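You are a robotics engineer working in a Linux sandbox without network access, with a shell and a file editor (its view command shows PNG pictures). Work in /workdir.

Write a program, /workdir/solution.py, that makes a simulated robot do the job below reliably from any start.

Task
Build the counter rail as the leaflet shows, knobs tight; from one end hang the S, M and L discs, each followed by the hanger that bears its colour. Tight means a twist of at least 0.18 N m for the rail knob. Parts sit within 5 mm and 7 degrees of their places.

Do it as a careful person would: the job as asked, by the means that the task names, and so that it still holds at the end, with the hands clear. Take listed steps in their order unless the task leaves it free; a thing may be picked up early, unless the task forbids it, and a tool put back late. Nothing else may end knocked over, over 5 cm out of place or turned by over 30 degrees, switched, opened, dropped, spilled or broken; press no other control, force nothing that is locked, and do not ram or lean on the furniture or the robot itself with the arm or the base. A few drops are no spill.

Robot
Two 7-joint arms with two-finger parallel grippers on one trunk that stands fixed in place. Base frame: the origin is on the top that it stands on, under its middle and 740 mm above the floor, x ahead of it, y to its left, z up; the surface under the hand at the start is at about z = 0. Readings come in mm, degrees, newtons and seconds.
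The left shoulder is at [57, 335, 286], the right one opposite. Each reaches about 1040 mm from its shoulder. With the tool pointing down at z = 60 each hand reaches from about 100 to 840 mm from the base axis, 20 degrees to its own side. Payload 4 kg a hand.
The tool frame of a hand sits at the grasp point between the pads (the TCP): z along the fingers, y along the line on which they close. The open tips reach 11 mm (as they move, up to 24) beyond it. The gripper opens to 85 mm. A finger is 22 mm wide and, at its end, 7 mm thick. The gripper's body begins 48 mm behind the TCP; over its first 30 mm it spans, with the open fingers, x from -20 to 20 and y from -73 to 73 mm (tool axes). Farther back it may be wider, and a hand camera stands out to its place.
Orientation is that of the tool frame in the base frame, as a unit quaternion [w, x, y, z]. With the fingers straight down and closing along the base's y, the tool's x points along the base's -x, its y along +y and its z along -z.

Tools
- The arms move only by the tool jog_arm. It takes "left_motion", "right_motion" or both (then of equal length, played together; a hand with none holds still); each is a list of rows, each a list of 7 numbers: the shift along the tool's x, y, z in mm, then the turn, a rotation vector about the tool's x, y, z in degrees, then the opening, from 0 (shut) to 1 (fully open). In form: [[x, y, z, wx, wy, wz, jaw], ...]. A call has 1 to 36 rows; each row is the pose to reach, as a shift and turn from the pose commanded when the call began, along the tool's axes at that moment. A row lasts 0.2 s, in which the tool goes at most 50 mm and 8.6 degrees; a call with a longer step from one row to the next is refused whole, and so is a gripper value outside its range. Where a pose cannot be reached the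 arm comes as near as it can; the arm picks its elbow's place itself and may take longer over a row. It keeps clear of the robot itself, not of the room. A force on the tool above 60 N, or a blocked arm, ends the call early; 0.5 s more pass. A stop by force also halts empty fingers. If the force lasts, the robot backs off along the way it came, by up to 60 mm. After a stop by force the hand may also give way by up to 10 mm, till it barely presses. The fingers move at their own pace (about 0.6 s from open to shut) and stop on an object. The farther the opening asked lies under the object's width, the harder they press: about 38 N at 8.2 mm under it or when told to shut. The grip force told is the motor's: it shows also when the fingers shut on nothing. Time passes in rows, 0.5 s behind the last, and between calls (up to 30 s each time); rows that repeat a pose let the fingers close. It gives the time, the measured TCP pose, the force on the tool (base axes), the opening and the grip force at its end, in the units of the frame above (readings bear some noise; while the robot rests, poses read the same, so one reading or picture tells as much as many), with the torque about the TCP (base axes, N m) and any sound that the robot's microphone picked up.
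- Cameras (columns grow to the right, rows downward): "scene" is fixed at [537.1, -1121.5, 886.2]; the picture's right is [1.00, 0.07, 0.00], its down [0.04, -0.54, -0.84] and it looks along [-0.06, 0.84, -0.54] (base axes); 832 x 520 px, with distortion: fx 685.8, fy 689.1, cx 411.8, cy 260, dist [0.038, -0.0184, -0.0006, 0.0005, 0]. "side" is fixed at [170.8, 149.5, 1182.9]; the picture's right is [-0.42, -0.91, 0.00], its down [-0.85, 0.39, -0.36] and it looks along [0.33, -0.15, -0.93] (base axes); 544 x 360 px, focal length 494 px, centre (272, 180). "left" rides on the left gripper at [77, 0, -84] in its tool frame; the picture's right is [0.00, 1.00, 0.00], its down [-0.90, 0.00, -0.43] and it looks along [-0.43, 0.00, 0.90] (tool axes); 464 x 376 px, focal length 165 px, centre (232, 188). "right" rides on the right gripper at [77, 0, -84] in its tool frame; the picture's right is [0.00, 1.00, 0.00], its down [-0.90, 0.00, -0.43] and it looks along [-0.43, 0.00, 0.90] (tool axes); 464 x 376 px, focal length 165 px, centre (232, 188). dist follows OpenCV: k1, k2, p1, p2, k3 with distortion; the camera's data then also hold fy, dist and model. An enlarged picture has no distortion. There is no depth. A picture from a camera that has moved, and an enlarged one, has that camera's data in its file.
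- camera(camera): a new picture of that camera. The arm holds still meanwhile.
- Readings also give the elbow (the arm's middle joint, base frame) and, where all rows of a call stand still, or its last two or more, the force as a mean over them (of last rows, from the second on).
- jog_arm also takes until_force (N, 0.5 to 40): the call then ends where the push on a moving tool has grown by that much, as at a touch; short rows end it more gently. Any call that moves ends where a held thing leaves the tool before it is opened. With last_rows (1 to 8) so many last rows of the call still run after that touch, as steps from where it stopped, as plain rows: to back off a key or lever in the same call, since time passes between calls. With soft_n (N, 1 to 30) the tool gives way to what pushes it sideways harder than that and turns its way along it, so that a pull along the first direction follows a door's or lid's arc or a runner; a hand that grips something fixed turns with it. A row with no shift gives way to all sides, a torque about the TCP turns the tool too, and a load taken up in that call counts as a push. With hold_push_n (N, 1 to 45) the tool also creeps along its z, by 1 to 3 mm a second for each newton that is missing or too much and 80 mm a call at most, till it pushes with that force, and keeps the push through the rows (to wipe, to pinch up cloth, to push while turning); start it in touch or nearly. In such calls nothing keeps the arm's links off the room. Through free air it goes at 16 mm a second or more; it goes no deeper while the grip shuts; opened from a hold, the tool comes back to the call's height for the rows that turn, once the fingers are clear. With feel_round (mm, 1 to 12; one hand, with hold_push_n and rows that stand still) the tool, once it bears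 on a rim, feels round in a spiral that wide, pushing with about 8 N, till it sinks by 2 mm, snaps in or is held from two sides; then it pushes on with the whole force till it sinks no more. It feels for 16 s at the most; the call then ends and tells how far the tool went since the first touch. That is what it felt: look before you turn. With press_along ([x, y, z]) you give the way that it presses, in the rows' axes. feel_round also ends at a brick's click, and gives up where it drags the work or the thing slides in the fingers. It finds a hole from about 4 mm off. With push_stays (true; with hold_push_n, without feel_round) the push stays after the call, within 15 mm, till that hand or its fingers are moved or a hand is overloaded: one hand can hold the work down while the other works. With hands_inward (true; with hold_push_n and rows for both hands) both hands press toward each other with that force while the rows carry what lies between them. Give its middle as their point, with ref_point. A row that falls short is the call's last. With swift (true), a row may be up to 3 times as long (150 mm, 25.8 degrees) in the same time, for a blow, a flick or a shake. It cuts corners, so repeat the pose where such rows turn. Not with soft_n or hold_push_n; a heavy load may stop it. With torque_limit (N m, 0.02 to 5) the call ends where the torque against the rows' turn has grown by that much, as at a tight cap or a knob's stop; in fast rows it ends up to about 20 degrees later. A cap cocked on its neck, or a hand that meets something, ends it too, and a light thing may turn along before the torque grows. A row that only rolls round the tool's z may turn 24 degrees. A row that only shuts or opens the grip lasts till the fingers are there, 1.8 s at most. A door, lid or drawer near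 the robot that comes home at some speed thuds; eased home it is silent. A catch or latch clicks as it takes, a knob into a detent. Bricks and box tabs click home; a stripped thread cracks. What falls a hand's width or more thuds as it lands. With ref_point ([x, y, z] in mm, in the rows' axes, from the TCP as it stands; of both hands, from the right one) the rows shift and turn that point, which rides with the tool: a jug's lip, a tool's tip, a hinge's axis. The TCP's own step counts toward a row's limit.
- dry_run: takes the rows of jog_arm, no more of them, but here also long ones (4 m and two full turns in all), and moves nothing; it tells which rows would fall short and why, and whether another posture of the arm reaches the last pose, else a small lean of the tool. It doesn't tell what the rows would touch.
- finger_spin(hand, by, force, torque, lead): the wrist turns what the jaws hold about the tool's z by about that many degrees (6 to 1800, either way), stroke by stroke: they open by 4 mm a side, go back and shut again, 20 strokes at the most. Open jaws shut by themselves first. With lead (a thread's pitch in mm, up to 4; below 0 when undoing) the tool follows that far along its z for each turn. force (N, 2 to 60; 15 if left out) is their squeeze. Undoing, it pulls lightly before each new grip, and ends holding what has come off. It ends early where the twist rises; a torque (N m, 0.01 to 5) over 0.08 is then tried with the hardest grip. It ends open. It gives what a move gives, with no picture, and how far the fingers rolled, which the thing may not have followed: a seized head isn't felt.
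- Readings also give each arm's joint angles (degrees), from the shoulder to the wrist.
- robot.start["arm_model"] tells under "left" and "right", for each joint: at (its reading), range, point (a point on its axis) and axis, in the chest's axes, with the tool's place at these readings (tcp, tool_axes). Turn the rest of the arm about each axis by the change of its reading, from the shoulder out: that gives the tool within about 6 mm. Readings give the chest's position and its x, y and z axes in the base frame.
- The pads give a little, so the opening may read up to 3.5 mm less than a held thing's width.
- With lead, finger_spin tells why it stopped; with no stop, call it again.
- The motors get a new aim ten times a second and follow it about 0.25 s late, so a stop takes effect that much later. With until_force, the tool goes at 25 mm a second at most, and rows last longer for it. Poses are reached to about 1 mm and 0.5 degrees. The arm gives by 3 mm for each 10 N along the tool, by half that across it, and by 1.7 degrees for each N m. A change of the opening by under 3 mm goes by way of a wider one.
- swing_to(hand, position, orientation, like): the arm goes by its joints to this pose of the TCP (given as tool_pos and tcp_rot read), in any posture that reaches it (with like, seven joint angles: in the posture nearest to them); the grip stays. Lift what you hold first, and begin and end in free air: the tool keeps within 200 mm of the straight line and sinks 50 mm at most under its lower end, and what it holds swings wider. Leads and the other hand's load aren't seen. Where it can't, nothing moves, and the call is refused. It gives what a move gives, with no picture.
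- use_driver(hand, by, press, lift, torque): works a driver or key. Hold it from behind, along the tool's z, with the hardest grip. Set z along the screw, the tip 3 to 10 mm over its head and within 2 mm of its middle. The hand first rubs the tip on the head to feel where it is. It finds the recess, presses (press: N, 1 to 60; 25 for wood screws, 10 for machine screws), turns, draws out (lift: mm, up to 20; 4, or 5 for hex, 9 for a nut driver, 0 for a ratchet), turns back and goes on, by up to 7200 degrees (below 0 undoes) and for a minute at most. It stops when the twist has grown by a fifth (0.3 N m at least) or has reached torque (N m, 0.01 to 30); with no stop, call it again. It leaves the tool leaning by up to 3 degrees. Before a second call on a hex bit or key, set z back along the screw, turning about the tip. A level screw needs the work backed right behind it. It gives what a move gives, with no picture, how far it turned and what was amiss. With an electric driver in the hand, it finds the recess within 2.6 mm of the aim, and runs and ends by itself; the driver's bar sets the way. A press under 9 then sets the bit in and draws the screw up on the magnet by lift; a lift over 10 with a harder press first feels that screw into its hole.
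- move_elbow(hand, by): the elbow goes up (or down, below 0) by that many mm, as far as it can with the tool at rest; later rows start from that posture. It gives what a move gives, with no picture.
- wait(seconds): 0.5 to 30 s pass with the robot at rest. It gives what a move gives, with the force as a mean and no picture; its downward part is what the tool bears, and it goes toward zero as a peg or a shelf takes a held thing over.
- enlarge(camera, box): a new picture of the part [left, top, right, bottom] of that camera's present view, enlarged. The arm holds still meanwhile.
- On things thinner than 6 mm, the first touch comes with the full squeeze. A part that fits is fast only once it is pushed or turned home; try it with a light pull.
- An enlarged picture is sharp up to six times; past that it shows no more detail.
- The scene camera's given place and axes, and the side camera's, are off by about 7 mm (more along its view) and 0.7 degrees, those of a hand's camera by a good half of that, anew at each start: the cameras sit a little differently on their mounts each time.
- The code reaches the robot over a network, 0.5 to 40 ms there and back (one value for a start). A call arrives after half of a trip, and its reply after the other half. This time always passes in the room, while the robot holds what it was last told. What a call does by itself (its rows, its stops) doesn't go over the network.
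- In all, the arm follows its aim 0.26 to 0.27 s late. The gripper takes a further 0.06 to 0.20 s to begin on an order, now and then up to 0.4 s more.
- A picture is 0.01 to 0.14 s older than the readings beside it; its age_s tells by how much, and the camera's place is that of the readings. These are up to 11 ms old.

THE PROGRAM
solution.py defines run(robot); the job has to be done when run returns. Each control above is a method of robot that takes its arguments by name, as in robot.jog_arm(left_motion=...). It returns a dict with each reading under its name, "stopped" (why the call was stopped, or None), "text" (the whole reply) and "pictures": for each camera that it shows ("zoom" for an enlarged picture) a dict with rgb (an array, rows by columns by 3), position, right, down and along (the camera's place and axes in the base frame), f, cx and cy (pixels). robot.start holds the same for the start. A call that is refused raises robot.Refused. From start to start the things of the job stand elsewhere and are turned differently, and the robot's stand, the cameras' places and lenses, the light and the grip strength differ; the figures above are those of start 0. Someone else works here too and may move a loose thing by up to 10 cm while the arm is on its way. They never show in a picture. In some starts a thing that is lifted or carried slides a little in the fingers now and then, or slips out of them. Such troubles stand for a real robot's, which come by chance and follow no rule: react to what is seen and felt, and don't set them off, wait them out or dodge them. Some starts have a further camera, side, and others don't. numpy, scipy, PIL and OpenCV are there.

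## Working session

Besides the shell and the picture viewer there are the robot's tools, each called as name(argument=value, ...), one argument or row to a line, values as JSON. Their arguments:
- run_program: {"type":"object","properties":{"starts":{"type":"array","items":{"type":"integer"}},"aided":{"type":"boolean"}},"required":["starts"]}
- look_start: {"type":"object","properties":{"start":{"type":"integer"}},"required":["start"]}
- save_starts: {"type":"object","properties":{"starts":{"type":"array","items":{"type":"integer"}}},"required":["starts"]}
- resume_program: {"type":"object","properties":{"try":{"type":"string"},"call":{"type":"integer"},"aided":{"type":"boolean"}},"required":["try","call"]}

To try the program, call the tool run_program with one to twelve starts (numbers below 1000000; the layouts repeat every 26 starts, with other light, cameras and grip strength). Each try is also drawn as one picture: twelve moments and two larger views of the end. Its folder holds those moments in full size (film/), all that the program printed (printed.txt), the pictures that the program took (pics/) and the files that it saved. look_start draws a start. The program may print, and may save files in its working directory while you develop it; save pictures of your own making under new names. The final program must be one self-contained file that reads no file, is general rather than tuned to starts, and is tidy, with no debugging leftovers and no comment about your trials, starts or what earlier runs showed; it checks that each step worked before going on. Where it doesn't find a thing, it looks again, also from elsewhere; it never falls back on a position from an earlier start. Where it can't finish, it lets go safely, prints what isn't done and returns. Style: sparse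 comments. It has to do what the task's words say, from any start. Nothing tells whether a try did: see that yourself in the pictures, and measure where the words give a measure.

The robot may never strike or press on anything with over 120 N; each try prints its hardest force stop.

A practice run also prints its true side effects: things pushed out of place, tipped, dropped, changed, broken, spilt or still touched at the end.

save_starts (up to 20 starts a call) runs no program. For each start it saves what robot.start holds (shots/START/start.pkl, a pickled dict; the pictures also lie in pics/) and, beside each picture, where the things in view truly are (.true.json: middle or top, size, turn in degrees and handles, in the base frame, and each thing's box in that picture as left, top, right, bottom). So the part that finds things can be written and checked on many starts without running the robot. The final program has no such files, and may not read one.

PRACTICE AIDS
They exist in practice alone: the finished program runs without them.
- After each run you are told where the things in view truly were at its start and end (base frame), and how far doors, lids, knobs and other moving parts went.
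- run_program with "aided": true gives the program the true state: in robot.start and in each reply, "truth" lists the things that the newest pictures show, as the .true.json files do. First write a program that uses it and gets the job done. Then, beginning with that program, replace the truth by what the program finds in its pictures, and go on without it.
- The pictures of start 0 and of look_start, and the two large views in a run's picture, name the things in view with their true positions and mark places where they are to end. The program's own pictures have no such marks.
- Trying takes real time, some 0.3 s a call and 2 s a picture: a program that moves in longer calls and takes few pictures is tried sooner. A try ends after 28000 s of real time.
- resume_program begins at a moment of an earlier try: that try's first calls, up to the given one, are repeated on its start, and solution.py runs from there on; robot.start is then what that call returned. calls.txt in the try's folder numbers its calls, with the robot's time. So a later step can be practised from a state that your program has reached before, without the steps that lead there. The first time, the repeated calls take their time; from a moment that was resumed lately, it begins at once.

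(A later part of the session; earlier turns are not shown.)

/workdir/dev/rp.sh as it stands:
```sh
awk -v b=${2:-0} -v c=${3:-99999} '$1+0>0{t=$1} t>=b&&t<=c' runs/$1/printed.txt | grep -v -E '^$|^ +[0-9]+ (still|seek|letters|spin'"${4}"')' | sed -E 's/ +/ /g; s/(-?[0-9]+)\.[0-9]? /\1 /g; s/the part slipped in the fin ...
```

```bash
cd /workdir; sed -n 260,356p src/e_job.py
```

```text
    # Moving about

    def room(self, hand, without=None, alone=False):
        """With `alone` the other hand is taken to be parked."""
        points = [apply(part.pose, part.shape.points) for part in self.parts if part is not without and part.pose is not None]
        other = hand.other.points(self.post(hand.other) if alone else hand.other.aim)
        return Room(hand, self.foot, np.vstack([apply(self.foot, FOOT_BLOCK), apply(self.leaflet, LEAFLET.points), self.holders, other, *points]))

    def post(self, hand):
        return hand.drawn_in(self.foot @ POSTS[hand.name])

    def go(self, hand, goal, jaw=None, lanes=()):
        """Takes the hand to the goal: out, across and in. A load stays as low as there is room for."""
        part = self.load(hand)
        trip = Trip(self.room(hand, part), hand.holds or max(hand.jaw, jaw or 0), part)
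        if not (part and trip.skim(goal, lanes)):
            out, into = trip.way_out(hand.aim), trip.way_out(goal)[::-1]
            trip.to(*out)
            if not (part and trip.skim(into[0], lanes)):
                start, end = trip.crossing(out[-1], into[0])
                trip.to(start)
                hand.jaw = jaw or hand.jaw
                trip.to(end)
            trip.to(*into)
        hand.stalls = 0

    def park(self, hand):
        if norm(between(hand.aim, self.post(hand))) > 5:
            self.go(hand, self.post(hand))
            hand.rest()

    def untangle(self, hand):
        if hand.tangled():
            with contextlib.suppress(Trouble):
                hand.touch(hand.aim @ shift(z=-HOVER), 10, speed=25)
                hand.touch(at_height(hand.aim, max(hand.aim[2, 3], 430)), 10, speed=25)
            hand.unwind(hand.drawn_in(at_height(self.post(hand), 430)))

    def seat(self, part):
        """Where the part belongs, given how the parts under it stand."""
        x, y, yaw = part.station, 0, 0
        tops = [(inv(self.foot) @ upright.pose)[:2, 3] for upright in self.uprights if upright.pose is not None]
        if part is self.bar:
            (x, y), yaw = np.mean(tops, 0), np.degrees(np.arctan2(*(tops[1] - tops[0])[::-1]))
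        elif part in self.knobs:
            x, y = tops[self.knobs.index(part)]
        elif part not in self.uprights:
            bar = inv(self.foot) @ self.bar.pose
            yaw = wrap(2 * heading(bar)) / 2
            x, y, _ = apply(placed(turn(z=yaw), bar[:3, 3]), [x, 0, 0])
        return self.foot @ shift(x, y, part.seated) @ turn(z=yaw)

    def in_place(self, part):
        if part.pose is None or part.hand or part.station is None:
            return False
        seat = self.foot @ shift(part.station, 0, part.seated)
        errors = [between(seat @ turn(z=yaw), part.pose) for yaw in part.turns]
        askew = min(norm(error[3:]) for error in errors)
        return norm(errors[0][:3]) < 4.2 and (part in self.tight if part in self.knobs else askew < 6)

    def on_stud(self, part):
        return part in self.knobs and norm(between(self.seat(part), part.pose)[:3] * [1, 1, 0.3]) < 4

    def best_seat(self, part, held, room, margin):
        """Of the seats that look alike, the one that suits the left arm best with the part held so; None if none does."""
        options = []
        for yaw in part.turns:
            seat = self.seat(part) @ turn(z=yaw)
            tools = [seat @ T @ inv(held) for T in (*part.approach(), shift(z=part.play))]
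            if angle(tools[-1][:3, 2], -UP) < 70:
                options.append((max(map(self.left.strain, [*map(self.left.drawn_in, tools[:-6]), *tools[-6:]])), seat, tools))
        return next((seat for strain, seat, tools in sorted(options, key=lambda option: option[0])
                     if strain < np.inf and all(room.free(tool, part.grasps[0].width + 10, margin) for tool in tools)), None)

    # Picking up and regrasping

    def wishes(self, part):
        """(hand, grasps, test of a grasp), those first that leave the fewest regrasps before the part can be mounted."""
        room, every = self.room(self.left, part, alone=True), part.grasps + part.spare

        @functools.cache
        def mountable(grasp):
            return self.best_seat(part, inv(grasp.tool), room, 1) is not None

        def passable(grasp):
            return part not in self.knobs and any(agree(grasp, last) and mountable(last) for last in part.grasps)

        wishes = [(self.left, part.grasps, mountable), (self.right, every, passable), (self.left, every, bool), (self.right, every, bool)]
        return [wish for wish in wishes if wish[0] is not part.hand]

    def opening(self, part, grasp, room):
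        """How wide the fingers may be on their way to the grasp; None if they don't fit there."""
        tool = part.pose @ grasp.tool
        if part.hand and not agree(Grasp(inv(part.held), part.hand.holds, part.hand.holds + 12), grasp):
            return None
        return next((gap for gap in (grasp.gap, grasp.width + 8) if room.free(tool, grasp.width + 1, -0.5)
```

```bash
cd /workdir; cat src/d_parts.py
```

```text
# Parts

@dataclasses.dataclass(eq=False)
class Grasp:
    tool: np.ndarray
    width: float
    gap: float
    cost: float = 0


def pinches(frame, width, room, depths, leans=(0,), cost=0):
    """Grasps that close along the frame's y and come in along its z, leaned about y. The tips pass its origin by one of
    the `depths`, the first for choice."""
    return [Grasp(frame @ turn(y=lean) @ turn(z=flip) @ shift(z=depth - fingertips(width)), width, min(width + room, 85),
                  cost + abs(lean) + 3 * (depths[0] - depth))
            for depth in depths for lean in leans for flip in (0, 180)]


def corner_pinches(frame, width, room, depths, leans, cost=0):
    """Like pinches, for a flat thing: the lowest corner of the leaning pads passes the origin by one of the `depths`."""
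    return [grasp for depth in depths for lean in leans
            for grasp in pinches(frame @ shift(-2 * np.sign(lean), 0, depth) @ turn(y=lean) @ shift(11 * np.sign(lean)), width, room, [0],
                                 cost=cost + abs(lean) + 3 * (depths[0] - depth))]


def disc_pinches(angles, cost_per_degree):
    """Grasps of a disc's faces from these sides of it, aimed at its middle or past it."""
    return sum((pinches(turn(x=a) @ shift(0, y, z) @ down(90), 4, 17, (13.5, 2), cost=a * cost_per_degree + 2.5 * abs(y))
                for a in angles for y, z in ((0, 23), (-28, 15), (28, 15))), [])


def agree(first, second):
    """Whether two hands can come to and leave one part with these grasps."""
    if angle(first.tool[:3, 2], second.tool[:3, 2]) < 55:
        return False
    for mover, holder in ((first, second), (second, first)):
        points = apply(inv(mover.tool) @ holder.tool, hand_points(round(holder.width)))
        if any(inside(gripper(mover.gap), points + back * UP, 9) for back in (0, 20, 45)):
            return False
    return True


class Part:
    """`grasps` serve for mounting, `spare` only for picking up and handing over. Heights are above the table: `stowed`
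    in the kit, `seated` on the rail. `turns` are the yaws that look alike. `sure` is the support that proves a pose.
    In the fingers it may `slide`, and turn by its `swings` and `rolls`. It is carried past things with a `berth`, in
    `lanes` that run along the rail, so far to the side of where the approach begins."""
    turns, holder, sure = (0, 180), NOTHING, 0.33
    slide, swings, rolls, berth, lanes = 15, (-16, -7, 7, 16), (), 16, (95, -105)

    def __init__(self, name, station):
        self.name, self.station = name, station
        self.pose = self.hand = self.held = self.grasp = None
        self.failed, self.blocked, self.patience = [], 0, 0
        self.grasps, self.spare = ([dataclasses.replace(grasp, tool=turn(z=yaw) @ grasp.tool) for grasp in grasps for yaw in self.turns]
                                   for grasps in (self.grasps, self.spare))

    def approach(self):
        """The way to the seat, as poses relative to it."""
        return [shift(z=self.entry)]

    def admits(self, grasp):
        points = apply(inv(grasp.tool), self.shape.points)
        return not any(inside(gripper(grasp.gap), points + back * UP, 0) for back in (0, 20, 45))


class Upright(Part):
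    shape, turns, sure = UPRIGHT, (0, 90, 180, 270), 0.5
    stowed, seated, lift, entry, push, play = 191, 195, 40, 38, 10, 3
    holder = block((-18, -18, -180), (18, 18, -155))
    grasps = (pinches(shift(z=-15) @ down(0), 16, 26, [14.5]) + pinches(shift(z=-30) @ down(0), 16, 20, [8], (15, 30), 10)
              + sum((pinches(shift(z=z) @ down(0), 16, 20, (12, -1, -3), (45, 55), 10 + abs(z + 85) / 3) for z in (-85, -50)), []))
    spare = sum((corner_pinches(shift(z=z) @ turn(y=90), 16, 20, (12, 7, 4), range(-40, 41, 20), abs(z + 88)) for z in range(-13, -170, -25)), [])


class Bar(Part):
    shape, sure = BAR, 0.53
    stowed, seated, lift, entry, push, play = 29, 205, 36, 38, 4, 3
    holder = np.vstack([block((x - 7, -24, -18), (x + 7, 24, -4)) for x in (-97, 97)])
    grasps = sum((pinches(shift(x) @ down(0), 8, 26, (14, 9, 5), (0, -20, 20), abs(x)) for x in (0, -30, 30)), [])
    spare = sum((corner_pinches(shift(x) @ turn(x=roll), width, 20, (14, 9, 5), range(-40, 41, 20), abs(x))
                 for x in (0, -30, 30, -55, 55) for roll, width in ((0, 8), (90, 20), (180, 8))), [])


class Knob(Part):
    shape, turns, sure = KNOB, range(0, 360, 20), 0.4
    slide, swings, berth, lanes = 0, (), 9, (95, -86, -105)
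    stowed, seated, lift, entry, push, play = 25, 229, 30, 19, 4, 8.5
    grasps = pinches(down(0), 27.6, 20, [9])
    spare = sum((pinches(turn(y=lean) @ down(roll) @ shift(x), 27.6, 20, [3 if x or lean > 30 else 8], cost=lean ** 2 / 100 + 4 * abs(roll) + 20 * abs(x))
                 for lean in range(8, 180, 8) for roll in (0, -45, 45, 90) for x in (0, -6, 6)), [])


class Disc(Part):
    lanes = (0,)
    stowed, seated, lift, entry, push, play = 48, 202, 50, 60, 4, 8
    holder = block((-10, -26, -37), (10, 26, -15))
    grasps = disc_pinches((0, 6, 12, 20, 30, 40, 55), 1)
    spare = (disc_pinches(range(70, 176, 15), 0)
             + sum((corner_pinches(turn(x=a) @ turn(y=90), 76, 9, (6, 2.2, 1.2, 0.2), range(-42, 43, 14), 20 + abs(a) / 3) for a in range(-60, 61, 15)), []))

    def __init__(self, colour):
        super().__init__(f'{colour} disc', None)
        self.colour, self.shape = colour, disc_shape(colour)


class Hanger(Part):
    turns, rolls, lanes, sure = (0,), range(-88, 89, 8), (10, 25), 0.47
    stowed, seated, lift, entry, push, play = 138.5, 191.5, 70, 13.5, 3, 3
    holder = np.vstack([block((-11, y - 8, -127), (11, y + 8, -75)) for y in (-80, 80)])
    grasps = sum((pinches(shift(0, 24.6, 7) @ turn(x=-26) @ down(90), 6, 22, (13.5, 7), [lean], 3 * abs(lean)) for lean in (0, -7, 7)), [])

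    def __init__(self, colour, span, station):
        self.shape = hanger_shape(colour, span)
        self.spare = sum((corner_pinches(shift(z=-51) @ turn(z=yaw) @ turn(y=90), 14, 18, (10, 6, 4), range(-36, 37, 18)) for yaw in (0, 90, 180, 270)), [])
        outline = np.array([(0, y, z) for y, z in hanger_outline(span)])
        bottom = [outline[[4, 5]], outline[4] * [[1, 1, 1], [1, 0.6, 1]], outline[4] * [[1, -1, 1], [1, 1, 1]]]
        for a, b in (outline[[0, 1]], outline[[1, 2]], *bottom):
            wire_frame = shift(*(a + b) / 2) @ aligned([0, 1, 0], b - a) @ turn(z=90)
            for side, roll in itertools.product((0, 180), range(0, 360, 30)):
                self.spare += corner_pinches(turn(z=side) @ wire_frame @ turn(x=roll), 6, 16, (10, 2.8, 1.3), range(-36, 37, 18), 10 + abs(a + b)[1] / 4)
        super().__init__(f'{colour} hanger', station)

    def approach(self):
        """The hanger's arm dives under the bar, then the hook swings over it."""
        way = ((90, 145, 38), (52, 126, 38), (19, 82, 35), (3.8, 54.5, 30), (-0.5, 32.3, 25), (1, 17.5, 12), (1, self.entry, 0))
        return [shift(0, y, z) @ turn(x=tilt) for y, z, tilt in way]


def pose_in_fingers(part, views):
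    """The pose and support of a held part, which may have slid, swung, or rolled about what the pads pinch."""
    tool, width = part.hand.pose(), part.hand.width()
    spread, fall = (4, 0.7, 4, 0.7, 5 if part.swings else 0.1, 1), tool[:3, 1] * tool[2, 1] - UP

    def pinched(pose):
        points = apply(inv(tool) @ pose, part.shape.points)
        return points[(abs(points - [0, 0, fingertips(width) - 18]) < [13, width / 2 + 3, 20]).all(1)]

    def turned(pose, axis, angles):
        pivot = tool @ shift(*pinched(pose).mean(0))
        return [pivot @ turn(*axis * by) @ inv(pivot) @ pose for by in angles]

    def possible(pose):
        return len(pinched(pose)) > 0 and apply(pose - part.pose, part.shape.points)[:, 2].mean() < 20

    def best(guesses):
        return fit(part.shape, [guesses[0], *filter(possible, guesses[1:])], views, spread, tool, possible=possible)

    slides = [pose for pose in (shift(*fall * by) @ part.pose for by in range(0, 57, 7)) if len(pinched(pose)) > 1]
    pose, score = best([part.pose] + slides[1:5] + [T for slid in slides[:2] for T in turned(slid, np.eye(3)[1], part.swings)])
    for _ in range(2):
        if score < part.sure + 0.1:
            guesses = scattered(pose, (9, 1, 9, 3 * bool(part.rolls), spread[4], 3 * bool(part.rolls)), 20, tool)
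            for slid in slides * bool(part.swings):
                along = np.linalg.svd(pinched(slid) - pinched(slid).mean(0))[2][0]
                guesses += turned(slid, np.eye(3)[1], range(-96, 97, 8)) + turned(slid, along, part.rolls if slid is slides[0] else ())
            pose, score = best(guesses)
            slides = [pose] * (len(pinched(pose)) > 1)
    return pose, score


LETTERS = {'S': [(6.5, 28), (0, 31), (-7.5, 26), (-4, 22.5), (4, 21), (7.5, 17), (0, 12), (-7.5, 15)],
           'M': [(-8, 12), (-8, 31), (0, 18.5), (8, 31), (8, 12)], 'L': [(-6.5, 31), (-6.5, 12.3), (8, 12.3)]}


def letter_merits(disc, views):
    """For each letter, how much its strokes stand out from the disc's colour."""
    merits = dict.fromkeys(LETTERS, 0)
    for view in views:
        eye = unit(apply(inv(disc.pose), view.frame()[:3, 3]))
        for letter, strokes in LETTERS.items():
            points = [apply(disc.pose, np.c_[np.full(len(p), 2), p] * [np.sign(eye[0]), np.sign(eye[0]), 1])
                      for p in (grid(range(-12, 13, 2), range(12, 34, 2)), dense(strokes, 1))]
            if view.sees(points[0]).all():
                face, stroke = (sample(view.ink(disc.colour), view.project(p[None])).mean() for p in points)
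                merits[letter] += abs(eye[0]) * face * (face - stroke)
    return merits


def tilted_knob(pose, views):
    """The knob's pose and support. Its underside is where a dark hole shows in an even, paler ring; where none does,
    it stands upright unless its outline speaks for a tilt."""
    ways = unit(np.random.default_rng(0).normal(size=(5000, 3)))
    across, middles, merits = unit(np.cross(ways, UP)), pose[:3, 3] + 13.8 * ways, np.zeros(len(ways))
    circles = arc(1, 0, 315, 8) @ np.stack([across, np.cross(ways, across)], 1)
    for view in views:
        hole, ring = (sample(np.log(view.rgb().sum(2)), view.project(middles[:, None] + radius * circles)) for radius in (1.5, 5.8))
        facing = ramp(ways @ unit(view.frame()[:3, 3] - pose[:3, 3]), 0.1, 0.3) * view.sees(middles)
        merits += facing * np.clip(ring.min(1) - hole.max(1) - np.ptp(ring, axis=1) / 2, 0, 0.3)

    def best(undersides, tilt):
        return fit(KNOB, [placed(aligned(-UP, way), pose[:3, 3]) for way in undersides], views, (3, 3, 3, tilt, tilt, tilt))

    if merits.max() > 0.1:
        return best([ways[merits > 0.7 * merits.max()].mean(0)], 2)
    upright, tilted = best([-UP], 2), best(ways[ways[:, 2] < 0.4][:30], 15)
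    return tilted if tilted[1] > upright[1] + 0.06 else upright


# Room

BOARD, FOOT_TOP = 11, 41
FOOT_BLOCK = block((-220, -55, FOOT_TOP - 14), (220, 55, FOOT_TOP), 14)


class Room:
    """What a hand, its arm and its load have to keep clear of."""

    def __init__(self, hand, foot, points):
        self.hand, self.foot, self.to_foot, self.points, self.tree = hand, foot, inv(foot), points, cKDTree(points)

    def ground(self, points):
        x, y, _ = apply(self.to_foot, points).T
        return np.where((abs(x) < 220) & (abs(y) < 55), FOOT_TOP, BOARD * ((abs(x) < 420) & (abs(y + 20) < 160))) - self.to_foot[2, 3]

    def near(self, points, margin):
        return margin > 0 and np.isfinite(self.tree.query(points, distance_upper_bound=margin)[0]).any()

    def free(self, tool, jaw, margin, load=NOTHING):
        boxes = gripper(jaw)
        outline, (elbow, wrist) = apply(tool, np.vstack([corners(boxes), load])), self.hand.forearm(tool)
        off_table = abs(apply(self.to_foot, np.vstack([outline, wrist]))[:, 0]).max() > 630
        at_trunk = (any(norm(point[:2]) < 130 and point[2] < 480 for point in np.linspace(tool[:3, 3], wrist, 5))
                    or (norm(apply(tool, load)[:, :2], axis=1) < 80).any())
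        return not (off_table or at_trunk or (outline[:, 2] - self.ground(outline)).min() < margin or self.near(apply(tool, load), margin)
                    or inside(boxes, apply(inv(tool), self.points), margin) or self.near(dense([self.hand.shoulder, elbow, wrist], 40), 55))


class Trip:
    """Plans and makes the moves of a hand, with fingers so wide and with the part it holds, through the room."""

    def __init__(self, room, width, part):
        self.room, self.hand, self.width, self.part = room, room.hand, width, part
        self.load = apply(part.held, part.shape.points[::2]) if part else NOTHING

    def clear(self, poses, margin, sliding=False):
        """With `sliding` there is also room for the load to slide down."""
        slide = self.part.slide if sliding and self.part else 0
        return all(self.room.free(T, self.width, margin, np.vstack([self.load, self.load - slide * T[2, :3]]) if slide else self.load) for T in poses)

    def through(self, *corners, speed=60):
        return [T for start, end in zip(corners, corners[1:]) for T in self.hand.path(start, end, speed, 38, True)]

    def passable(self, poses, *ends):
        """The poses for as long as they are clear; close to the ends things may touch."""
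        return list(itertools.takewhile(lambda T: self.clear([T], min(4, *(apart(T, end) / 3 - 1.5 for end in ends))), spaced(poses, 5)))

    def passes(self, poses, *ends):
        return len(self.passable(poses, *ends)) == len(spaced(poses, 5))

    def way_out(self, T):
        """Corners of a way from T to a pose from which the way up is free. Where no plain way is, ways branch at random."""
        rng, ways = np.random.default_rng(0), [[T]]
        steps = [(*step, up) for radius in (90, 200) for up in (0, 40) for step in arc(radius, -90, 225, 8)]
        plain = [T, T @ shift(z=-110)] + [shift(*self.room.foot[:3, :3] @ step) @ T for step in steps]
        for k, aim in enumerate(plain + [nudged(T, step) for step in rng.normal([0, 0, 40, 0, 0, 0], [70, 70, 60, 20, 20, 30], (400, 6))]):
            way = ways[0] if k < len(plain) else min(ways, key=lambda way: apart(way[-1], aim))
            reached = self.passable([way[-1]] + self.through(way[-1], aim), T) if k else [T]
            if k == 0 or len(reached) > 2 and self.hand.strain(reached[-2]) < np.inf:
                ways.append(way + reached[-2:][:1])
                if self.passes([ways[-1][-1]] + self.through(ways[-1][-1], at_height(ways[-1][-1], max(T[2, 3], 480))), T):
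                    return ways[-1]
        if self.part:
            raise NoWay('there is no way out')
        return [T]

    def crossing(self, first, last):
        """The ends of a free way across: level and as low as may be, or straight where that spares the wrist."""
        lowest = max(first[2, 3], last[2, 3])
        for margin, z in itertools.product((22, 10), np.arange(lowest, max(560, lowest + 50), 15)):
            level = at_height(first, z), at_height(last, z)
            if self.clear(self.through(*level, speed=100), margin, sliding=True) and self.clear(self.through(level[1], last), margin / 2 - 14):
                ways = [level] + [(first, last)] * self.clear(self.through(first, last), margin, sliding=True)
                return min(ways, key=lambda ends: max(map(self.hand.overbent, self.through(first, *ends, last))))
        raise NoWay('there is no clear way')

    def skimming(self, *corners):
        """Poses over these corners that rise only where they must; None if there are none."""
        first, last = corners[0], corners[-1]
        track, levels = [first] + self.through(*corners, speed=100), np.arange(min(first[2, 3], last[2, 3]), 560, 10)
        margins = [min(self.part.berth, *(3 + norm((T - end)[:2, 3]) / 6 for end in (first, last))) for T in track]
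        needs = [next((z for z in levels if self.clear([self.hand.drawn_in(at_height(T, z))], margin, sliding=True)), np.inf)
                 for T, margin in zip(track, margins)]
        if max(needs) == np.inf:
            return None
        heights = ndimage.grey_closing([first[2, 3], *ndimage.maximum_filter(needs, 3), last[2, 3]], 7, mode='nearest')
        heights[[0, -1]] = first[2, 3], last[2, 3]
        poses = [self.hand.drawn_in(at_height(T, z)) for T, z in zip([first, *track, last], heights)]
        return spaced(poses, 25) if self.passes(poses, first, last) else None

    def skim(self, last, lanes):
        """Takes a low way to the pose, by one of the lanes if it is far along the rail; tells whether there was one."""
        first, foot = self.hand.aim, self.room.foot
        along = np.clip(apply(inv(foot), first[:3, 3])[0], -230, 230) - apply(inv(foot), last[:3, 3])[0]
        below = np.r_[last[:2, 3], min(first[2, 3], last[2, 3])]
        ways = [self.skimming(first, *(placed(facing, below + foot[:3, :2] @ [x, y]) for x in (along, 0)), last)
                for y in lanes for facing in (last, first) if abs(along) > 100]
        way = min(filter(None, ways), key=lambda way: sum(T[2, 3] for T in way), default=None) or self.skimming(first, last)
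        self.follow(way or [])
        return way is not None

    def follow(self, poses):
        """Where there is little room, the hand feels its way."""
        roomy = [self.room.free(T, self.width, 12, self.load) for T in [self.hand.aim] + poses]
        for fast, run in itertools.groupby(zip(poses, roomy, roomy[1:]), lambda step: step[1] and step[2]):
            if self.hand.glide([T for T, _, _ in run], **{} if fast else {'until_force': 6}):
                raise Trouble('the hand met something on its way')

    def to(self, *corners):
        for end in corners:
            if apart(self.hand.aim, self.hand.drawn_in(end)) > 0.5:
                self.follow(self.hand.way(self.hand.aim, end))
```

```bash
cd /workdir; sh dev/rp.sh 041_start400 1200 9999 '|guess|elbow'; echo; sh dev/rp.sh 041_start401 980 9999 '|guess|elbow'; echo; sh dev/rp.sh 041_start403 200 9999 '|guess|elbow'
```

```text
 1204 lower red disc [75 -1 202 -0 -0 -0.3] 0 -0.35
 1208 spot red disc [74 -1 202 -1 0 -0.7] 0.62
 1208 choose yellow hanger left [-333 9 155 112 -112 25.4] 6 0.00
 1220 spot yellow hanger [-332 -20 140 -0 1 -0.1] 0.53
 1225 spot yellow hanger [-333 -20 140 -0 1 -0 ] 0.75
 1232 feel yellow hanger [-332 -20 211 -0 1 -0 ] 0.61
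 1237 FORCED DROP at [-332 -20 307.6]
yellow hanger: slip
 1289 foot None [-0 -0 -0 0 -0 -0 ] 0.42
 1289 leaflet None [-16 195 0 0 -0 3.8] 0.58
 1289 TRUTH None small child hanger [-307 -6 95 ] yaw -4.00 tilt 24 372
 1341 inspect yellow hanger [-288 0 143 -8 22 -2.2] 0.63
 1341 choose yellow hanger left [-279 33 159 103 -101 4.4] 6 47.50
 1351 spot yellow hanger [-287 -1 144 -8 22 -2.2] 0.73
 1356 spot yellow hanger [-287 0 144 -8 22 -2.2] 0.80
yellow hanger: the yellow hanger is caught
 1362 feel yellow hanger [-288 3 153 -10 21 -2.4] 0.74
yellow hanger: there is no way out
 1368 feel yellow hanger [-288 3 154 -10 21 -2.5] 0.74
yellow hanger: there is no way out
 1375 feel yellow hanger [-288 3 154 -10 21 -2.5] 0.74
yellow hanger: there is no way out
 1382 feel yellow hanger [-288 3 154 -10 21 -2.5] 0.74
yellow hanger: there is no way out
 1382 put yellow hanger [-148 97 146 -5 23 -31.7] 35.15 68
 1396 choose yellow hanger right [-324 -88 90 -103 126 4.6] 6 47.54
 1418 spot yellow hanger [-287 3 143 -8 22 -2.2] 0.66
 1423 spot yellow hanger [-287 3 143 -8 22 -2.2] 0.60
 1430 feel yellow hanger [-287 4 212 -8 22 -2.3] 0.69
 1430 offer yellow hanger right [-24 -24 340 -68 103 -7.2] [-16 59 457 104 -141 23.8]
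 1439 feel yellow hanger [-18 36 434 12 -12 -14.6] 0.65
 1439 choose yellow hanger left [-15 61 457 103 -140 23.8] 6 0.00
 1448 spot yellow hanger [-17 37 434 11 -11 -15.9] 0.70
 1453 spot yellow hanger [-17 37 434 11 -11 -15.9] 0.71
GAVE UP yellow hanger steps
Stopped, as steps.
 1470 put yellow hanger [-50 109 155 4 -17 -75.6] 16.51 68
Not done: yellow hanger, green hanger, red hanger
RSS 404 CPU 289
END 1493 ['yellow hanger', 'green hanger', 'red hanger'] 

 984 feel green hanger [-376 -20 208 -0 1 -0.2] 0.64
 995 FORCED DROP at [-34 114 244.6]
green hanger: slip
 1045 foot None [-0 -0 -0 0 0 -0 ] 0.41
 1045 leaflet None [49 195 0 -0 -0 -3.9] 0.54
 1045 TRUTH None medium child hanger [-40 145 141 ] yaw 0.00 tilt 37 321
 1108 inspect green hanger [-41 113 182 36 -0 -0.2] 0.71
 1108 choose green hanger left [-41 127 213 -121 121 11.5] 6 0.00
 1114 spot green hanger [-41 114 182 36 -0 -0.2] 0.76
 1119 spot green hanger [-41 114 182 36 -0 -0.2] 0.76
green hanger: slip
 1174 foot None [-0 -0 -0 0 -0 -0 ] 0.41
 1174 leaflet None [49 195 0 -0 -0 -3.8] 0.58
 1174 TRUTH None small child hanger [-77 -2 139 ] yaw 7.00 tilt 6 359
 1174 TRUTH None medium child hanger [-109 82 33 ] yaw 114.00 tilt 98 359
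 1241 inspect green hanger [-161 81 25 -15 -97 14.1] 0.71
 1241 choose green hanger right [-112 86 45 161 -1 11.7] 14 0
 1262 spot green hanger [-161 81 27 -15 -97 14.1] 0.68
 1268 spot green hanger [-161 81 26 -15 -97 14.1] 0.63
 1272 feel green hanger [-160 80 38 -15 -97 14.3] 0.67
 1272 offer green hanger right [-56 57 340 -92 131 6.2] [-5 111 350 -49 -119 83.2]
green hanger: there is no way out
 1279 feel green hanger [-160 80 38 -15 -97 14.3] 0.67
 1279 offer green hanger right [-56 57 340 -92 131 6 ] [-5 111 350 -49 -119 83.2]
green hanger: there is no way out
 1286 feel green hanger [-160 80 38 -15 -97 14.3] 0.66
 1286 offer green hanger right [-56 57 340 -92 131 6 ] [-5 111 350 -49 -119 83.2]
green hanger: there is no way out
 1294 feel green hanger [-160 80 38 -15 -97 14.3] 0.66
 1294 offer green hanger right [-56 57 340 -92 131 6 ] [-5 111 350 -49 -119 83.2]
green hanger: there is no way out
 1294 put green hanger [-251 168 36 -63 -77 -29.9] 20.27 68
GAVE UP green hanger steps
 1312 choose red hanger left [-279 9 155 112 -112 25.5] 6 0.00
 1332 spot red hanger [-278 -19 138 -0 1 0 ] 0.73
 1337 spot red hanger [-277 -19 138 -0 1 0.1] 0.82
 1343 feel red hanger [-278 -18 207 -0 0 0.1] 0.78
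 1358 feel red hanger [124 88 335 38 -0 0.3] 0.77
 1365 feel red hanger [124 18 273 35 -0 -0.1] 0.75
 1377 lower red hanger [125 0 191 0 0 0.1] 0 -0.18
 1381 spot red hanger [125 0 191 0 0 0.2] 0.80
The rail is built and hung.
RSS 363 CPU 305
END 1392 [] 

 202 lower second upright [189 0 195 -0 -0 -90 ] 0 0.12
 207 spot second upright [190 -0 195 0 0 -90.4] 0.71
 207 choose bar left [0 -130 38 176 0 0 ] 8 0
 214 spot bar [0 -130 28 0 -0 -0 ] 0.72
 219 spot bar [-0 -130 28 0 -0 0 ] 0.69
 225 feel bar [2 -129 65 0 -0 -0 ] 0.70
 228 FORCED DROP at [1 -83 85.6]
bar: slip
 279 foot None [-0 0 -0 0 0 -0 ] 0.51
 279 leaflet None [-34 176 0 -0 -0 -0.7] 0.56
 279 TRUTH None notched bar [-0 -82 21.8] yaw 0.00 tilt 90 109
 341 inspect bar [0 -82 22 -89 0 -0.2] 0.74
bar: the bar cannot be reached
 400 foot None [-0 0 -0 0 0 0 ] 0.50
 400 leaflet None [-34 176 0 -0 -0 -0.7] 0.55
 400 TRUTH None notched bar [-0 -82 21.8] yaw 0.00 tilt 90 144
 460 inspect bar [0 -82 21 0 126 128.2] 0.73
bar: the bar cannot be reached
GAVE UP bar searches
Stopped, as searches.
Not done: bar, first knob, second knob, yellow disc, green disc, red disc, yellow hanger, green hanger, red ha
RSS 351 CPU 168
END 479 ['bar', 'first knob', 'second knob', 'yellow disc', 'green disc', 'red disc', 'yellow hanger', 'green 
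```

```bash
cd /workdir; sh dev/rp.sh 041_start402 540 9999 '|guess|elbow'; echo; sh dev/rp.sh 041_start405 650 1150 '|guess|elbow'; cat dev/rep2.py
```

```text
 541 spot yellow disc [-124 -0 201 0 -0 0.5] 0.64
 541 choose green disc left [274 -23 81 -124 124 5.9] 4 6.00
 553 spot green disc [275 -19 47 -0 -0 -0.4] 0.63
 557 spot green disc [275 -19 47 -0 -0 -0.5] 0.67
 563 feel green disc [275 -19 98 0 -1 -0.7] 0.68
 566 FORCED DROP at [274 -29 183.4]
green disc: slip
 615 foot None [0 0 -0 0 0 0 ] 0.43
 615 leaflet None [40 197 0 -0 -0 -7.8] 0.59
 615 TRUTH None green size disc [385 -963 -703.2] yaw 15.00 tilt 0 194
 678 foot None [-0 0 -0 0 -0 0 ] 0.45
 678 leaflet None [40 197 0 -0 -0 -7.8] 0.58
 678 TRUTH None green size disc [385 -963 -703.2] yaw 15.00 tilt 0 218
GAVE UP green disc searches
 678 choose red disc left [329 -19 81 126 -126 -1.4] 4 0.00
 697 spot red disc [329 -19 47 0 0 0.1] 0.63
 702 spot red disc [329 -19 47 0 0 0.3] 0.63
 707 feel red disc [328 -19 99 0 0 -0.1] 0.65
 712 FORCED DROP at [238 -2 279.2]
red disc: slip
 762 foot None [0 0 -0 0 0 0 ] 0.41
 762 leaflet None [40 198 0 -0 -0 -7.8] 0.59
 762 TRUTH None green size disc [385 -963 -703.2] yaw 15.00 tilt 0 247
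 762 TRUTH None red size disc [261 -0 35.8] yaw 0.00 tilt 53 247
 809 inspect red disc [268 -17 22 22 17 91 ] 0.11
 839 inspect red disc [267 -13 54 -48 39 -63.8] 0.08
 865 inspect red disc [252 -11 42 31 32 66.1] 0.16
 916 foot None [-0 0 -0 0 0 0 ] 0.46
 916 leaflet None [40 197 0 -0 -0 -7.8] 0.58
 916 TRUTH None green size disc [385 -963 -703.2] yaw 15.00 tilt 0 283
 916 TRUTH None red size disc [261 -0 35.8] yaw 0.00 tilt 53 283
 962 inspect red disc [266 4 32 10 30 13.7] 0.16
 991 inspect red disc [256 19 66 100 -67 -80.6] 0.12
GAVE UP red disc searches
 991 choose yellow hanger left [-333 9 155 112 -112 25.4] 6 0.00
 1004 spot yellow hanger [-332 -19 139 -0 1 0 ] 0.67
 1009 spot yellow hanger [-332 -19 139 -0 1 0 ] 0.79
 1016 feel yellow hanger [-333 -18 209 -0 1 0.1] 0.66
 1030 feel yellow hanger [-74 90 335 38 0 -0.1] 0.72
 1036 feel yellow hanger [-74 18 274 35 -0 0.1] 0.69
 1049 lower yellow hanger [-75 -1 191 -0 0 -0.1] 0 -0.07
 1054 spot yellow hanger [-74 -0 191 2 0 -0 ] 0.76
 1054 choose green hanger left [-388 9 155 112 -112 25.4] 6 0.00
 1060 spot green hanger [-387 -20 139 -0 1 0.1] 0.54
 1066 SHORT left [-387 12 162 112 -112 25.] [82 36 -9 91 38 39 -71.]
green hanger: left hand out of reach, approached as far as the arm can: row 15 (row 15: the arm would meet the
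 1066 choose green hanger left [-387 9 155 112 -112 25.1] 6 0.00
 1071 spot green hanger [-388 -19 138 -0 1 0 ] 0.52
 1077 spot green hanger [-387 -19 138 -0 1 0 ] 0.78
 1084 feel green hanger [-377 -19 208 -0 1 -0.2] 0.62
 1091 FORCED DROP at [-274 73 348.1]
green hanger: slip
 1142 foot None [0 0 -0 0 -0 0 ] 0.42
 1142 leaflet None [40 198 0 -0 0 -7.8] 0.61
 1142 TRUTH None green size disc [385 -963 -703.2] yaw 15.00 tilt 0 351
 1142 TRUTH None medium child hanger [-275 180 8.8] yaw -115.00 tilt 94 351
 1142 TRUTH None red size disc [261 -0 35.8] yaw 0.00 tilt 53 351
 1202 SHORT left [-407 202 290 113 113 -0.] [119 28 20 78 11 80 122.]
 1229 SHORT right [-316 342 489 145 100 21.] [-12 -34 -58 74 -35 107 54.]
 1230 SHORT right [-316 341 490 145 100 21.] [-12 -34 -58 74 -35 107 54.]
 1255 inspect green hanger [-225 193 5 -15 92 7.1] 0.67
 1255 choose green hanger right [-334 167 32 -98 -123 42.3] 6 31.60
 1280 spot green hanger [-224 193 6 -15 93 7 ] 0.45
green hanger: the green hanger is not where it was
 1338 foot None [-0 0 -0 0 0 0.] 0.42
 1338 leaflet None [40 197 0 -0 -0 -7.8] 0.59
 1338 TRUTH None green size disc [385 -963 -703.2] yaw 15.00 tilt 0 385
 1338 TRUTH None medium child hanger [-275 180 8.8] yaw -115.00 tilt 94 385
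 1338 TRUTH None red size disc [261 -0 35.8] yaw 0.00 tilt 53 385
 1398 SHORT left [-413 205 286 113 113 0.] [116 28 14 77 13 80 119.]
 1416 SHORT left [-368 59 135 -113 113 -0.] [68 65 -46 46 38 101 -54.]
 1418 SHORT left [-361 42 135 -113 113 0.] [64 75 -77 41 65 112 -60.]
 1427 SHORT left [-328 86 334 -114 114 0.] [81 46 0 36 3 117 -34.]
 1427 inspect green hanger [-225 193 5 -15 93 7.1] 0.64
 1429 SHORT left [-326 90 341 -114 114 -0.] [83 45 8 36 -1 118 -32.]
 1435 choose green hanger right [-334 167 32 116 -92 -23.1] 6 31.60
 1449 spot green hanger [-225 193 6 -16 93 6.9] 0.51
 1454 spot green hanger [-225 193 6 -15 92 7.1] 0.59
 1521 feel green hanger [-226 192 7 -16 94 6.8] 0.48
 1559 offer green hanger right [0 0 339 -99 73 -24.7] [26 10 471 143 -89 12.6]
green hanger: there is no way out
 1564 feel green hanger [-226 193 7 -16 94 6.5] 0.47
 1564 offer green hanger right [0 0 399 -120 85 -21.2] [64 47 508 124 -75 3.3]
green hanger: there is no way out
 1587 feel green hanger [-227 194 7 -17 94 6.3] 0.47
 1587 offer green hanger right [0 0 339 -120 86 -20.2] [65 46 448 124 -76 2.9]
green hanger: there is no way out
 1610 feel green hanger [-227 194 7 -18 94 6.4] 0.47
 1610 offer green hanger right [0 0 339 -120 86 -20.2] [65 46 447 124 -76 2.9]
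green hanger: there is no way out
GAVE UP green hanger steps
Stopped, as steps.
 1610 put green hanger [132 -98 17 -123 9 109.8] 34.70 68
Stopped, as slip.
Not done: green hanger, red hanger
RSS 409 CPU 453
END 1636 ['green hanger', 'red hanger'] 

 658 spot yellow disc [385 -20 47 -0 -0 -0.4] 0.66
 663 spot yellow disc [385 -19 47 -0 -0 -0.7] 0.56
 668 feel yellow disc [387 -20 98 0 -0 -0.8] 0.66
 672 FORCED DROP at [307 -10 158.1]
yellow disc: slip
 718 foot None [-0 -0 -0 0 0 0 ] 0.40
 718 leaflet None [3 187 0 -0 -0 -3 ] 0.53
 718 TRUTH None yellow size disc [335 32 48.1] yaw -38.00 tilt 113 247
 757 inspect yellow disc [334 31 48 59 131 93.8] 0.55
yellow disc: the yellow disc cannot be reached
 805 foot None [-0 -0 -0 0 0 0 ] 0.40
 805 leaflet None [3 186 0 -0 -0 -3 ] 0.53
 805 TRUTH None yellow size disc [335 32 48.1] yaw -38.00 tilt 113 275
 845 inspect yellow disc [334 31 48 -103 46 -9.9] 0.56
 845 choose green disc left [274 -19 81 -126 127 -0.1] 4 0.00
 856 spot green disc [275 -20 48 -0 0 179.7] 0.64
 861 spot green disc [275 -19 48 -0 0 179.6] 0.63
 866 feel green disc [275 -19 99 -0 -1 179.2] 0.65
 872 FORCED DROP at [297 -29 178.6]
green disc: slip
 921 foot None [-0 -0 -0 0 0 0 ] 0.40
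 921 leaflet None [3 187 0 -0 -0 -3 ] 0.53
 945 inspect red disc [330 -19 47 -0 2 0 ] 0.37
 945 TRUTH None yellow size disc [335 32 48.1] yaw -39.00 tilt 113 308
 945 TRUTH None green size disc [302 -36 48.1] yaw -1.00 tilt 0 308
 984 inspect green disc [302 -37 47 0 1 179.6] 0.56
 984 choose green disc left [302 -36 81 126 -127 0.7] 4 0.00
 992 spot green disc [302 -37 48 -0 0 179.4] 0.70
 997 spot green disc [302 -36 48 -0 0 179.5] 0.69
 1002 feel green disc [302 -38 98 0 0 179.1] 0.64
 1012 feel green disc [-24 -1 262 0 0 179.5] 0.62
 1020 lower green disc [-24 -1 206 -0 -0 180 ] 0 4.14
 1025 spot green disc [-23 -1 202 -0 0 180 ] 0.66
 1025 choose red disc left [331 -19 81 125 -125 -2 ] 4 0.00
 1030 spot red disc [330 -19 47 -0 2 0.1] 0.61
 1034 spot red disc [331 -19 47 -0 1 -0.3] 0.60
 1040 feel red disc [330 -19 98 -0 2 -0.2] 0.62
 1050 feel red disc [75 -0 262 -0 0 -0.1] 0.64
 1058 lower red disc [75 -1 206 -0 -0 -0.1] 0 4.24
 1062 spot red disc [73 -0 202 -0 -0 -0 ] 0.65
 1062 choose yellow disc right [325 39 50 58 117 0.5] 76 63.00
 1085 spot yellow disc [338 36 47 -101 41 -12.3] 0.09
yellow disc: the yellow disc is not where it was
GAVE UP yellow disc searches
 1085 choose yellow hanger left [-333 9 155 112 -112 25.4] 6 0.00
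 1108 spot yellow hanger [-332 -20 140 -0 1 -0.1] 0.61
 1113 spot yellow hanger [-332 -20 139 -0 1 -0.1] 0.81
 1120 feel yellow hanger [-332 -21 211 -0 1 -0.1] 0.67
 1131 FORCED DROP at [-74 90 196.1]
yellow hanger: slip
# replay one advance() from a logged state on the mock, printing paths and clearances
import sys; ARGS=sys.argv[1:]; sys.argv=sys.argv[:1]+['x']
exec(open("/workdir/dev/rs.py").read().rsplit("if __name__",1)[0])
def load_state(run,t):
    G=Log(run); st=min(G.states,key=lambda s:abs(s['t']-t)); j,by=restore(G,st)
    j.tight={by[n] for n in st['tight']}
    for h,d in zip(j.hands,st['hands']):
        h.aim,h.jaw,h.holds=d['aim'],d['jaw'],d['holds']; h.init=0; setpose(h,h.aim); h.readings[f'{h.name}_gripper_width']=h.holds or h.jaw
    for name,station,pose,held,hand,_ in st['parts']:
        by[name].held=held; by[name].hand=hand and getattr(j,hand); by[name].station=station
        if hand: by[name].grasp=min(by[name].grasps+by[name].spare,key=lambda g:norm(between(g.tool,inv(held))))
        if pose is not None and pose[2,3]<-500: by[name].pose=pose
    return G,j,by,st
_p=Hand.play
def pl(h,poses,**o):
    p=J.load(h); room=J.room(h,p)
    if len(poses)>1 and norm(poses[0]-poses[-1])>1e-6:
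        L=[room.tree.query(apply(T@p.held,p.shape.points))[0].min() if p else 99 for T in spaced([h.aim]+poses,5)]
        A=[room.tree.query(dense([h.shoulder,*h.forearm(T)],20))[0].min() for T in poses]
        H=[room.tree.query(apply(T,hand_points(round(h.holds or h.jaw))))[0].min() for T in poses]
        P=np.array([(inv(J.foot)@T)[:3,3] for T in poses]).round().astype(int)
        print('  ',h.name,len(poses),' '.join(f'{x},{y},{z}' for x,y,z in P[::max(len(P)//4,1)]),P[-1],'load %.0f hand %.0f arm %.0f'%(min(L or [99]),min(H),min(A)),o)
    return _p(h,poses,**o)
Hand.play=pl
if __name__=='__main__':
    G,J,by,st=load_state(ARGS[0],float(ARGS[1])); p=by[ARGS[2]]; print(st['t'])
    for _ in range(int(ARGS[3]) if len(ARGS)>3 else 1):
        NOTES.clear()
        try: J.advance(p)
        except (Trouble,DeadEnd) as e: print('TROUBLE',e)
        print(story())
        if J.in_place(p): break
```

```bash
cd /workdir; cat src/c_hand.py
```

```text
# Hands

CAMERA = shift(77, 0, -84) @ turn(y=-25.5) @ turn(z=90)
FOCAL, UPPER_ARM, FOREARM, WRIST, REACH = 165.3, 420, 314, 309.5, 708
ROWS = 21


class Hand:
    def __init__(self, robot, name, readings):
        self.robot, self.name, self.readings = robot, name, readings
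        self.side = 1 if name == 'left' else -1
        self.shoulder = np.array(readings['chest position']) + [60, 330 * self.side, 0]
        self.aim, self.jaw = self.pose(), 85.0
        self.mount, self.other, self.holds, self.stalls = np.eye(4), None, None, 0
        grey_palm = readings['pictures'][name]['rgb'][325:372, 195:270].mean((0, 1))
        self.balance = grey_palm.mean() / grey_palm

    def read(self, what):
        return np.array(self.readings[f'{self.name}_{what}'], float)

    def pose(self):
        T = shift(*self.read('tool_pos'))
        T[:3, :3] = Rotation.from_quat(np.roll(self.read('tcp_rot'), -1)).as_matrix()
        return T

    def call(self, control, **arguments):
        try:
            reply = getattr(self.robot, control)(**arguments)
        except self.robot.Refused as refusal:
            raise Trouble(f'{control} was refused: {refusal}')
        self.readings.update(reply)
        return reply

    def bearing(self, T):
        x, y, _ = T[:3, 3] - self.shoulder
        return np.degrees(np.arctan2(y, x))

    def forearm(self, T):
        """The places of the elbow, if it is up, and of the wrist."""
        wrist = apply(T, [0, 0, -WRIST])
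        length, way = norm(wrist - self.shoulder), unit(wrist - self.shoulder)
        along = (length ** 2 + UPPER_ARM ** 2 - FOREARM ** 2) / (2 * length)
        return self.shoulder + along * way + np.sqrt(max(UPPER_ARM ** 2 - along ** 2, 0)) * unit(UP - way * way[2]), wrist

    def wrist_angles(self, T):
        """The twist of the forearm, the bend of the wrist and the roll of the hand."""
        elbow, wrist = self.forearm(T)
        x, y, z = unit(wrist - elbow) @ T[:3, :3]
        twist = angle(np.cross(UP, wrist - self.shoulder), np.cross(wrist - elbow, T[:3, 2]))
        return twist, np.degrees(np.arccos(z)), np.degrees(np.arctan2(y, x))

    def overbent(self, T):
        return max(abs(self.wrist_angles(T)[1] - 66) - 51, 0)

    def strain(self, T):
        """How awkward the pose is; infinite where it is out of reach."""
        if not 250 < norm(apply(T, [0, 0, -WRIST]) - self.shoulder) < REACH + 0.1 or norm((self.drawn_in(T) - T)[:3, 3]) > 5:
            return np.inf
        twist, bend, roll = np.abs(self.wrist_angles(T))
        if twist > 125 or not 15 < bend < 117 or roll > 168:
            return np.inf
        return 0.05 * roll + max(roll - 130, 0) + max(bend - 100, 32 - bend, 0) + max(twist - 80, 0) / 2

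    def drawn_in(self, T):
        """T, moved level until it is in reach, with the elbow ahead of the shoulder, and clear of the other shoulder."""
        arm, off = apply(T, [0, 0, -WRIST]) - self.shoulder, apply(T, [0, 0, -60]) - self.other.shoulder
        least, most = np.sqrt(np.maximum([FOREARM ** 2 - (UPPER_ARM - arm[2]) ** 2, REACH ** 2 - arm[2] ** 2], 0))
        excess = norm(arm[:2]) - min(max(norm(arm[:2]), least + 40), most)
        lack = np.interp(off[2], [-80, -45, 0], [124, 131, 136]) - norm(off[:2])
        return shift(*unit(off[:2]) * max(lack, 0) - unit(arm[:2]) * excess) @ T

    def path(self, start, goal, speed, spin, unwind=False):
        """Poses 0.2 s apart, kept within reach. With `unwind` the hand rolls the way round that the wrist has room for."""
        goal = self.drawn_in(goal)
        yaw0, yaw1 = heading(start @ turn(y=180)), heading(goal @ turn(y=180))
        yaw = wrap(yaw1 - yaw0)
        if unwind:
            yaws = yaw + np.array([0, -360, 360])
            roll = -self.side * self.read('joint angles')[6] if start is self.aim else self.wrist_angles(start)[2]
            rolls = roll + yaws - wrap(self.bearing(goal) - self.bearing(start))
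            rolls += wrap(self.wrist_angles(goal)[2] - rolls)
            yaw = yaws[np.argmin(abs(yaws) + 100 * np.maximum(abs(rolls) - 176, 0))]
        way = goal[:3, 3] - start[:3, 3]

        def leaning(along):
            """The hand's lean either turns along with its yaw, or keeps its direction."""
            def yawed(T, by):
                return turn(z=by) @ T if along else T @ turn(z=-by)
            lean = between(yawed(start, -yaw0), yawed(goal, -yaw1))[3:]
            rows = int(np.ceil(5 * max(norm(way) / speed, (norm(lean) + abs(yaw)) / spin, 0.1)))
            return [self.drawn_in(placed(yawed(turn(*lean * t) @ yawed(start, -yaw0), yaw0 + yaw * t), start[:3, 3] + way * t))
                    for t in np.arange(1, rows + 1) / rows]

        poses = leaning(True) if abs(yaw) < 20 else min(map(leaning, (True, False)), key=lambda poses: max(map(self.overbent, poses[::3])))
        return spaced([start if start is self.aim else self.drawn_in(start)] + poses, 42) or poses

    def play(self, poses, **options):
        """Runs through the poses; tells whether a touch ended that early."""
        while poses:
            part, poses = poses[:ROWS], poses[ROWS:]
            rows = [[*between(np.eye(4), inv(self.aim) @ T).tolist(), self.jaw / 85] for T in part]
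            reply = self.call('jog_arm', **{f'{self.name}_motion': rows}, **options)
            start, self.aim, now = self.aim, part[-1], self.pose()
            touched = 'as much as was asked' in (reply['stopped'] or '')
            short = 'out of reach' in reply['text'] and norm(between(self.aim, now)) > 2
            if touched:
                line = [nudged(A, between(A, B) * t) for A, B in zip([start] + part, part) for t in np.linspace(0, 1, 9)]
                self.aim = min(line, key=lambda T: apart(T, now))
            elif short or reply['stopped'] or 'hold_push_n' in options:
                self.aim = now
            if self.holds and abs(self.width() - self.holds) > 0.3 * self.holds + 0.8:
                raise Trouble('the part slipped in the fingers')
            self.stalls += short
            if short or (reply['stopped'] and not touched):
                raise Trouble(reply['stopped'] or next(line for line in reply['text'].splitlines() if 'out of reach' in line))
            if touched:
                return True
        return False

    def move(self, goal, speed=60, spin=38, **options):
        return self.play(self.path(self.aim, goal, speed, spin), **options)

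    def way(self, start, goal):
        """The poses of a move through free air."""
        return self.path(start, goal, 110 if self.holds else 180, 38, True)

    def glide(self, poses, **options):
        """Like play, in free air: the elbow is put up again whenever it has sunk."""
        for first in range(0, len(poses), ROWS):
            if self.play(poses[first:first + ROWS], **options):
                return True
            if self.read('elbow')[2] < self.forearm(self.aim)[0][2] - 30:
                self.call('move_elbow', hand=self.name, by=400)
        return False

    def travel(self, goal):
        self.glide(self.way(self.aim, goal))

    def tangled(self):
        turning, lifting, _, _, twist, bend, _ = self.read('joint angles')
        return self.stalls > 2 or lifting < 0 or bend < 0 or abs(turning) > 150 or abs(twist) > 150

    def points(self, T):
        """Points on the hand and the arm."""
        elbow, wrist = self.forearm(T)
        arm = dense([(self.shoulder + elbow) / 2, elbow, wrist], 30)[:, None] + 26 * grid((-1, 1), (-1, 1), (-1, 1))
        return np.vstack([apply(T, hand_points(round(self.holds or self.jaw))), *arm])

    def touch(self, goal, force, speed=12):
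        return self.move(goal, speed, 10, until_force=force)

    def rest(self):
        self.play([self.aim] * 2)

    def swing(self, goal, like=None):
        """Goes by the joints. Going to the aim itself undoes the drift that stops leave between it and the robot's."""
        like = self.read('joint angles') if like is None else like
        quaternion = np.roll(Rotation.from_matrix(goal[:3, :3]).as_quat(), 1)
        self.call('swing_to', hand=self.name, position=goal[:3, 3].tolist(), orientation=quaternion.tolist(), like=like.tolist())
        self.aim = goal

    def unwind(self, goal):
        """Swings to the goal in the plain posture, with the elbow up."""
        self.stalls = 0
        self.swing(goal, np.array([-self.side * self.bearing(goal), 25, 0, 80, 0, 80, -self.side * self.wrist_angles(goal)[2]]))

    def open(self, width):
        self.holds, self.jaw = None, min(width, 85)
        self.play([self.aim] * 4)

    def grip(self, width):
        self.jaw = 0.0
        self.play([self.aim] * 5)
        if abs(self.width() - width) > 0.12 * width + 1:
            raise Trouble(f'the fingers closed to {self.width()} mm, not to {width}')
        self.holds = width

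    def width(self):
        return float(self.read('gripper_width'))

    def faces(self, point):
        x, y, z = apply(inv(self.pose() @ CAMERA), point)
        return abs(x) < 1.45 * z and abs(y) < 1.15 * z

    def look(self, point=None, size=None):
        """A picture, enlarged to show `size` mm round the point if that is given."""
        if point is None:
            picture = self.call('camera', camera=self.name)['pictures'][self.name]
        else:
            x, y, z = apply(inv(self.pose() @ CAMERA @ self.mount), point)
            z = max(z, 20)
            half = np.clip(FOCAL * size / z / 2, 31.4, 187) * np.array([464 / 376, 1])
            middle = np.clip(np.array([232, 188]) + FOCAL * np.array([x, y]) / z, half, [464, 376] - half)
            picture = self.call('enlarge', camera=self.name, box=[*(middle - half).tolist(), *(middle + half).tolist()])['pictures']['zoom']
        return View(picture, (self, self.other), self)
```

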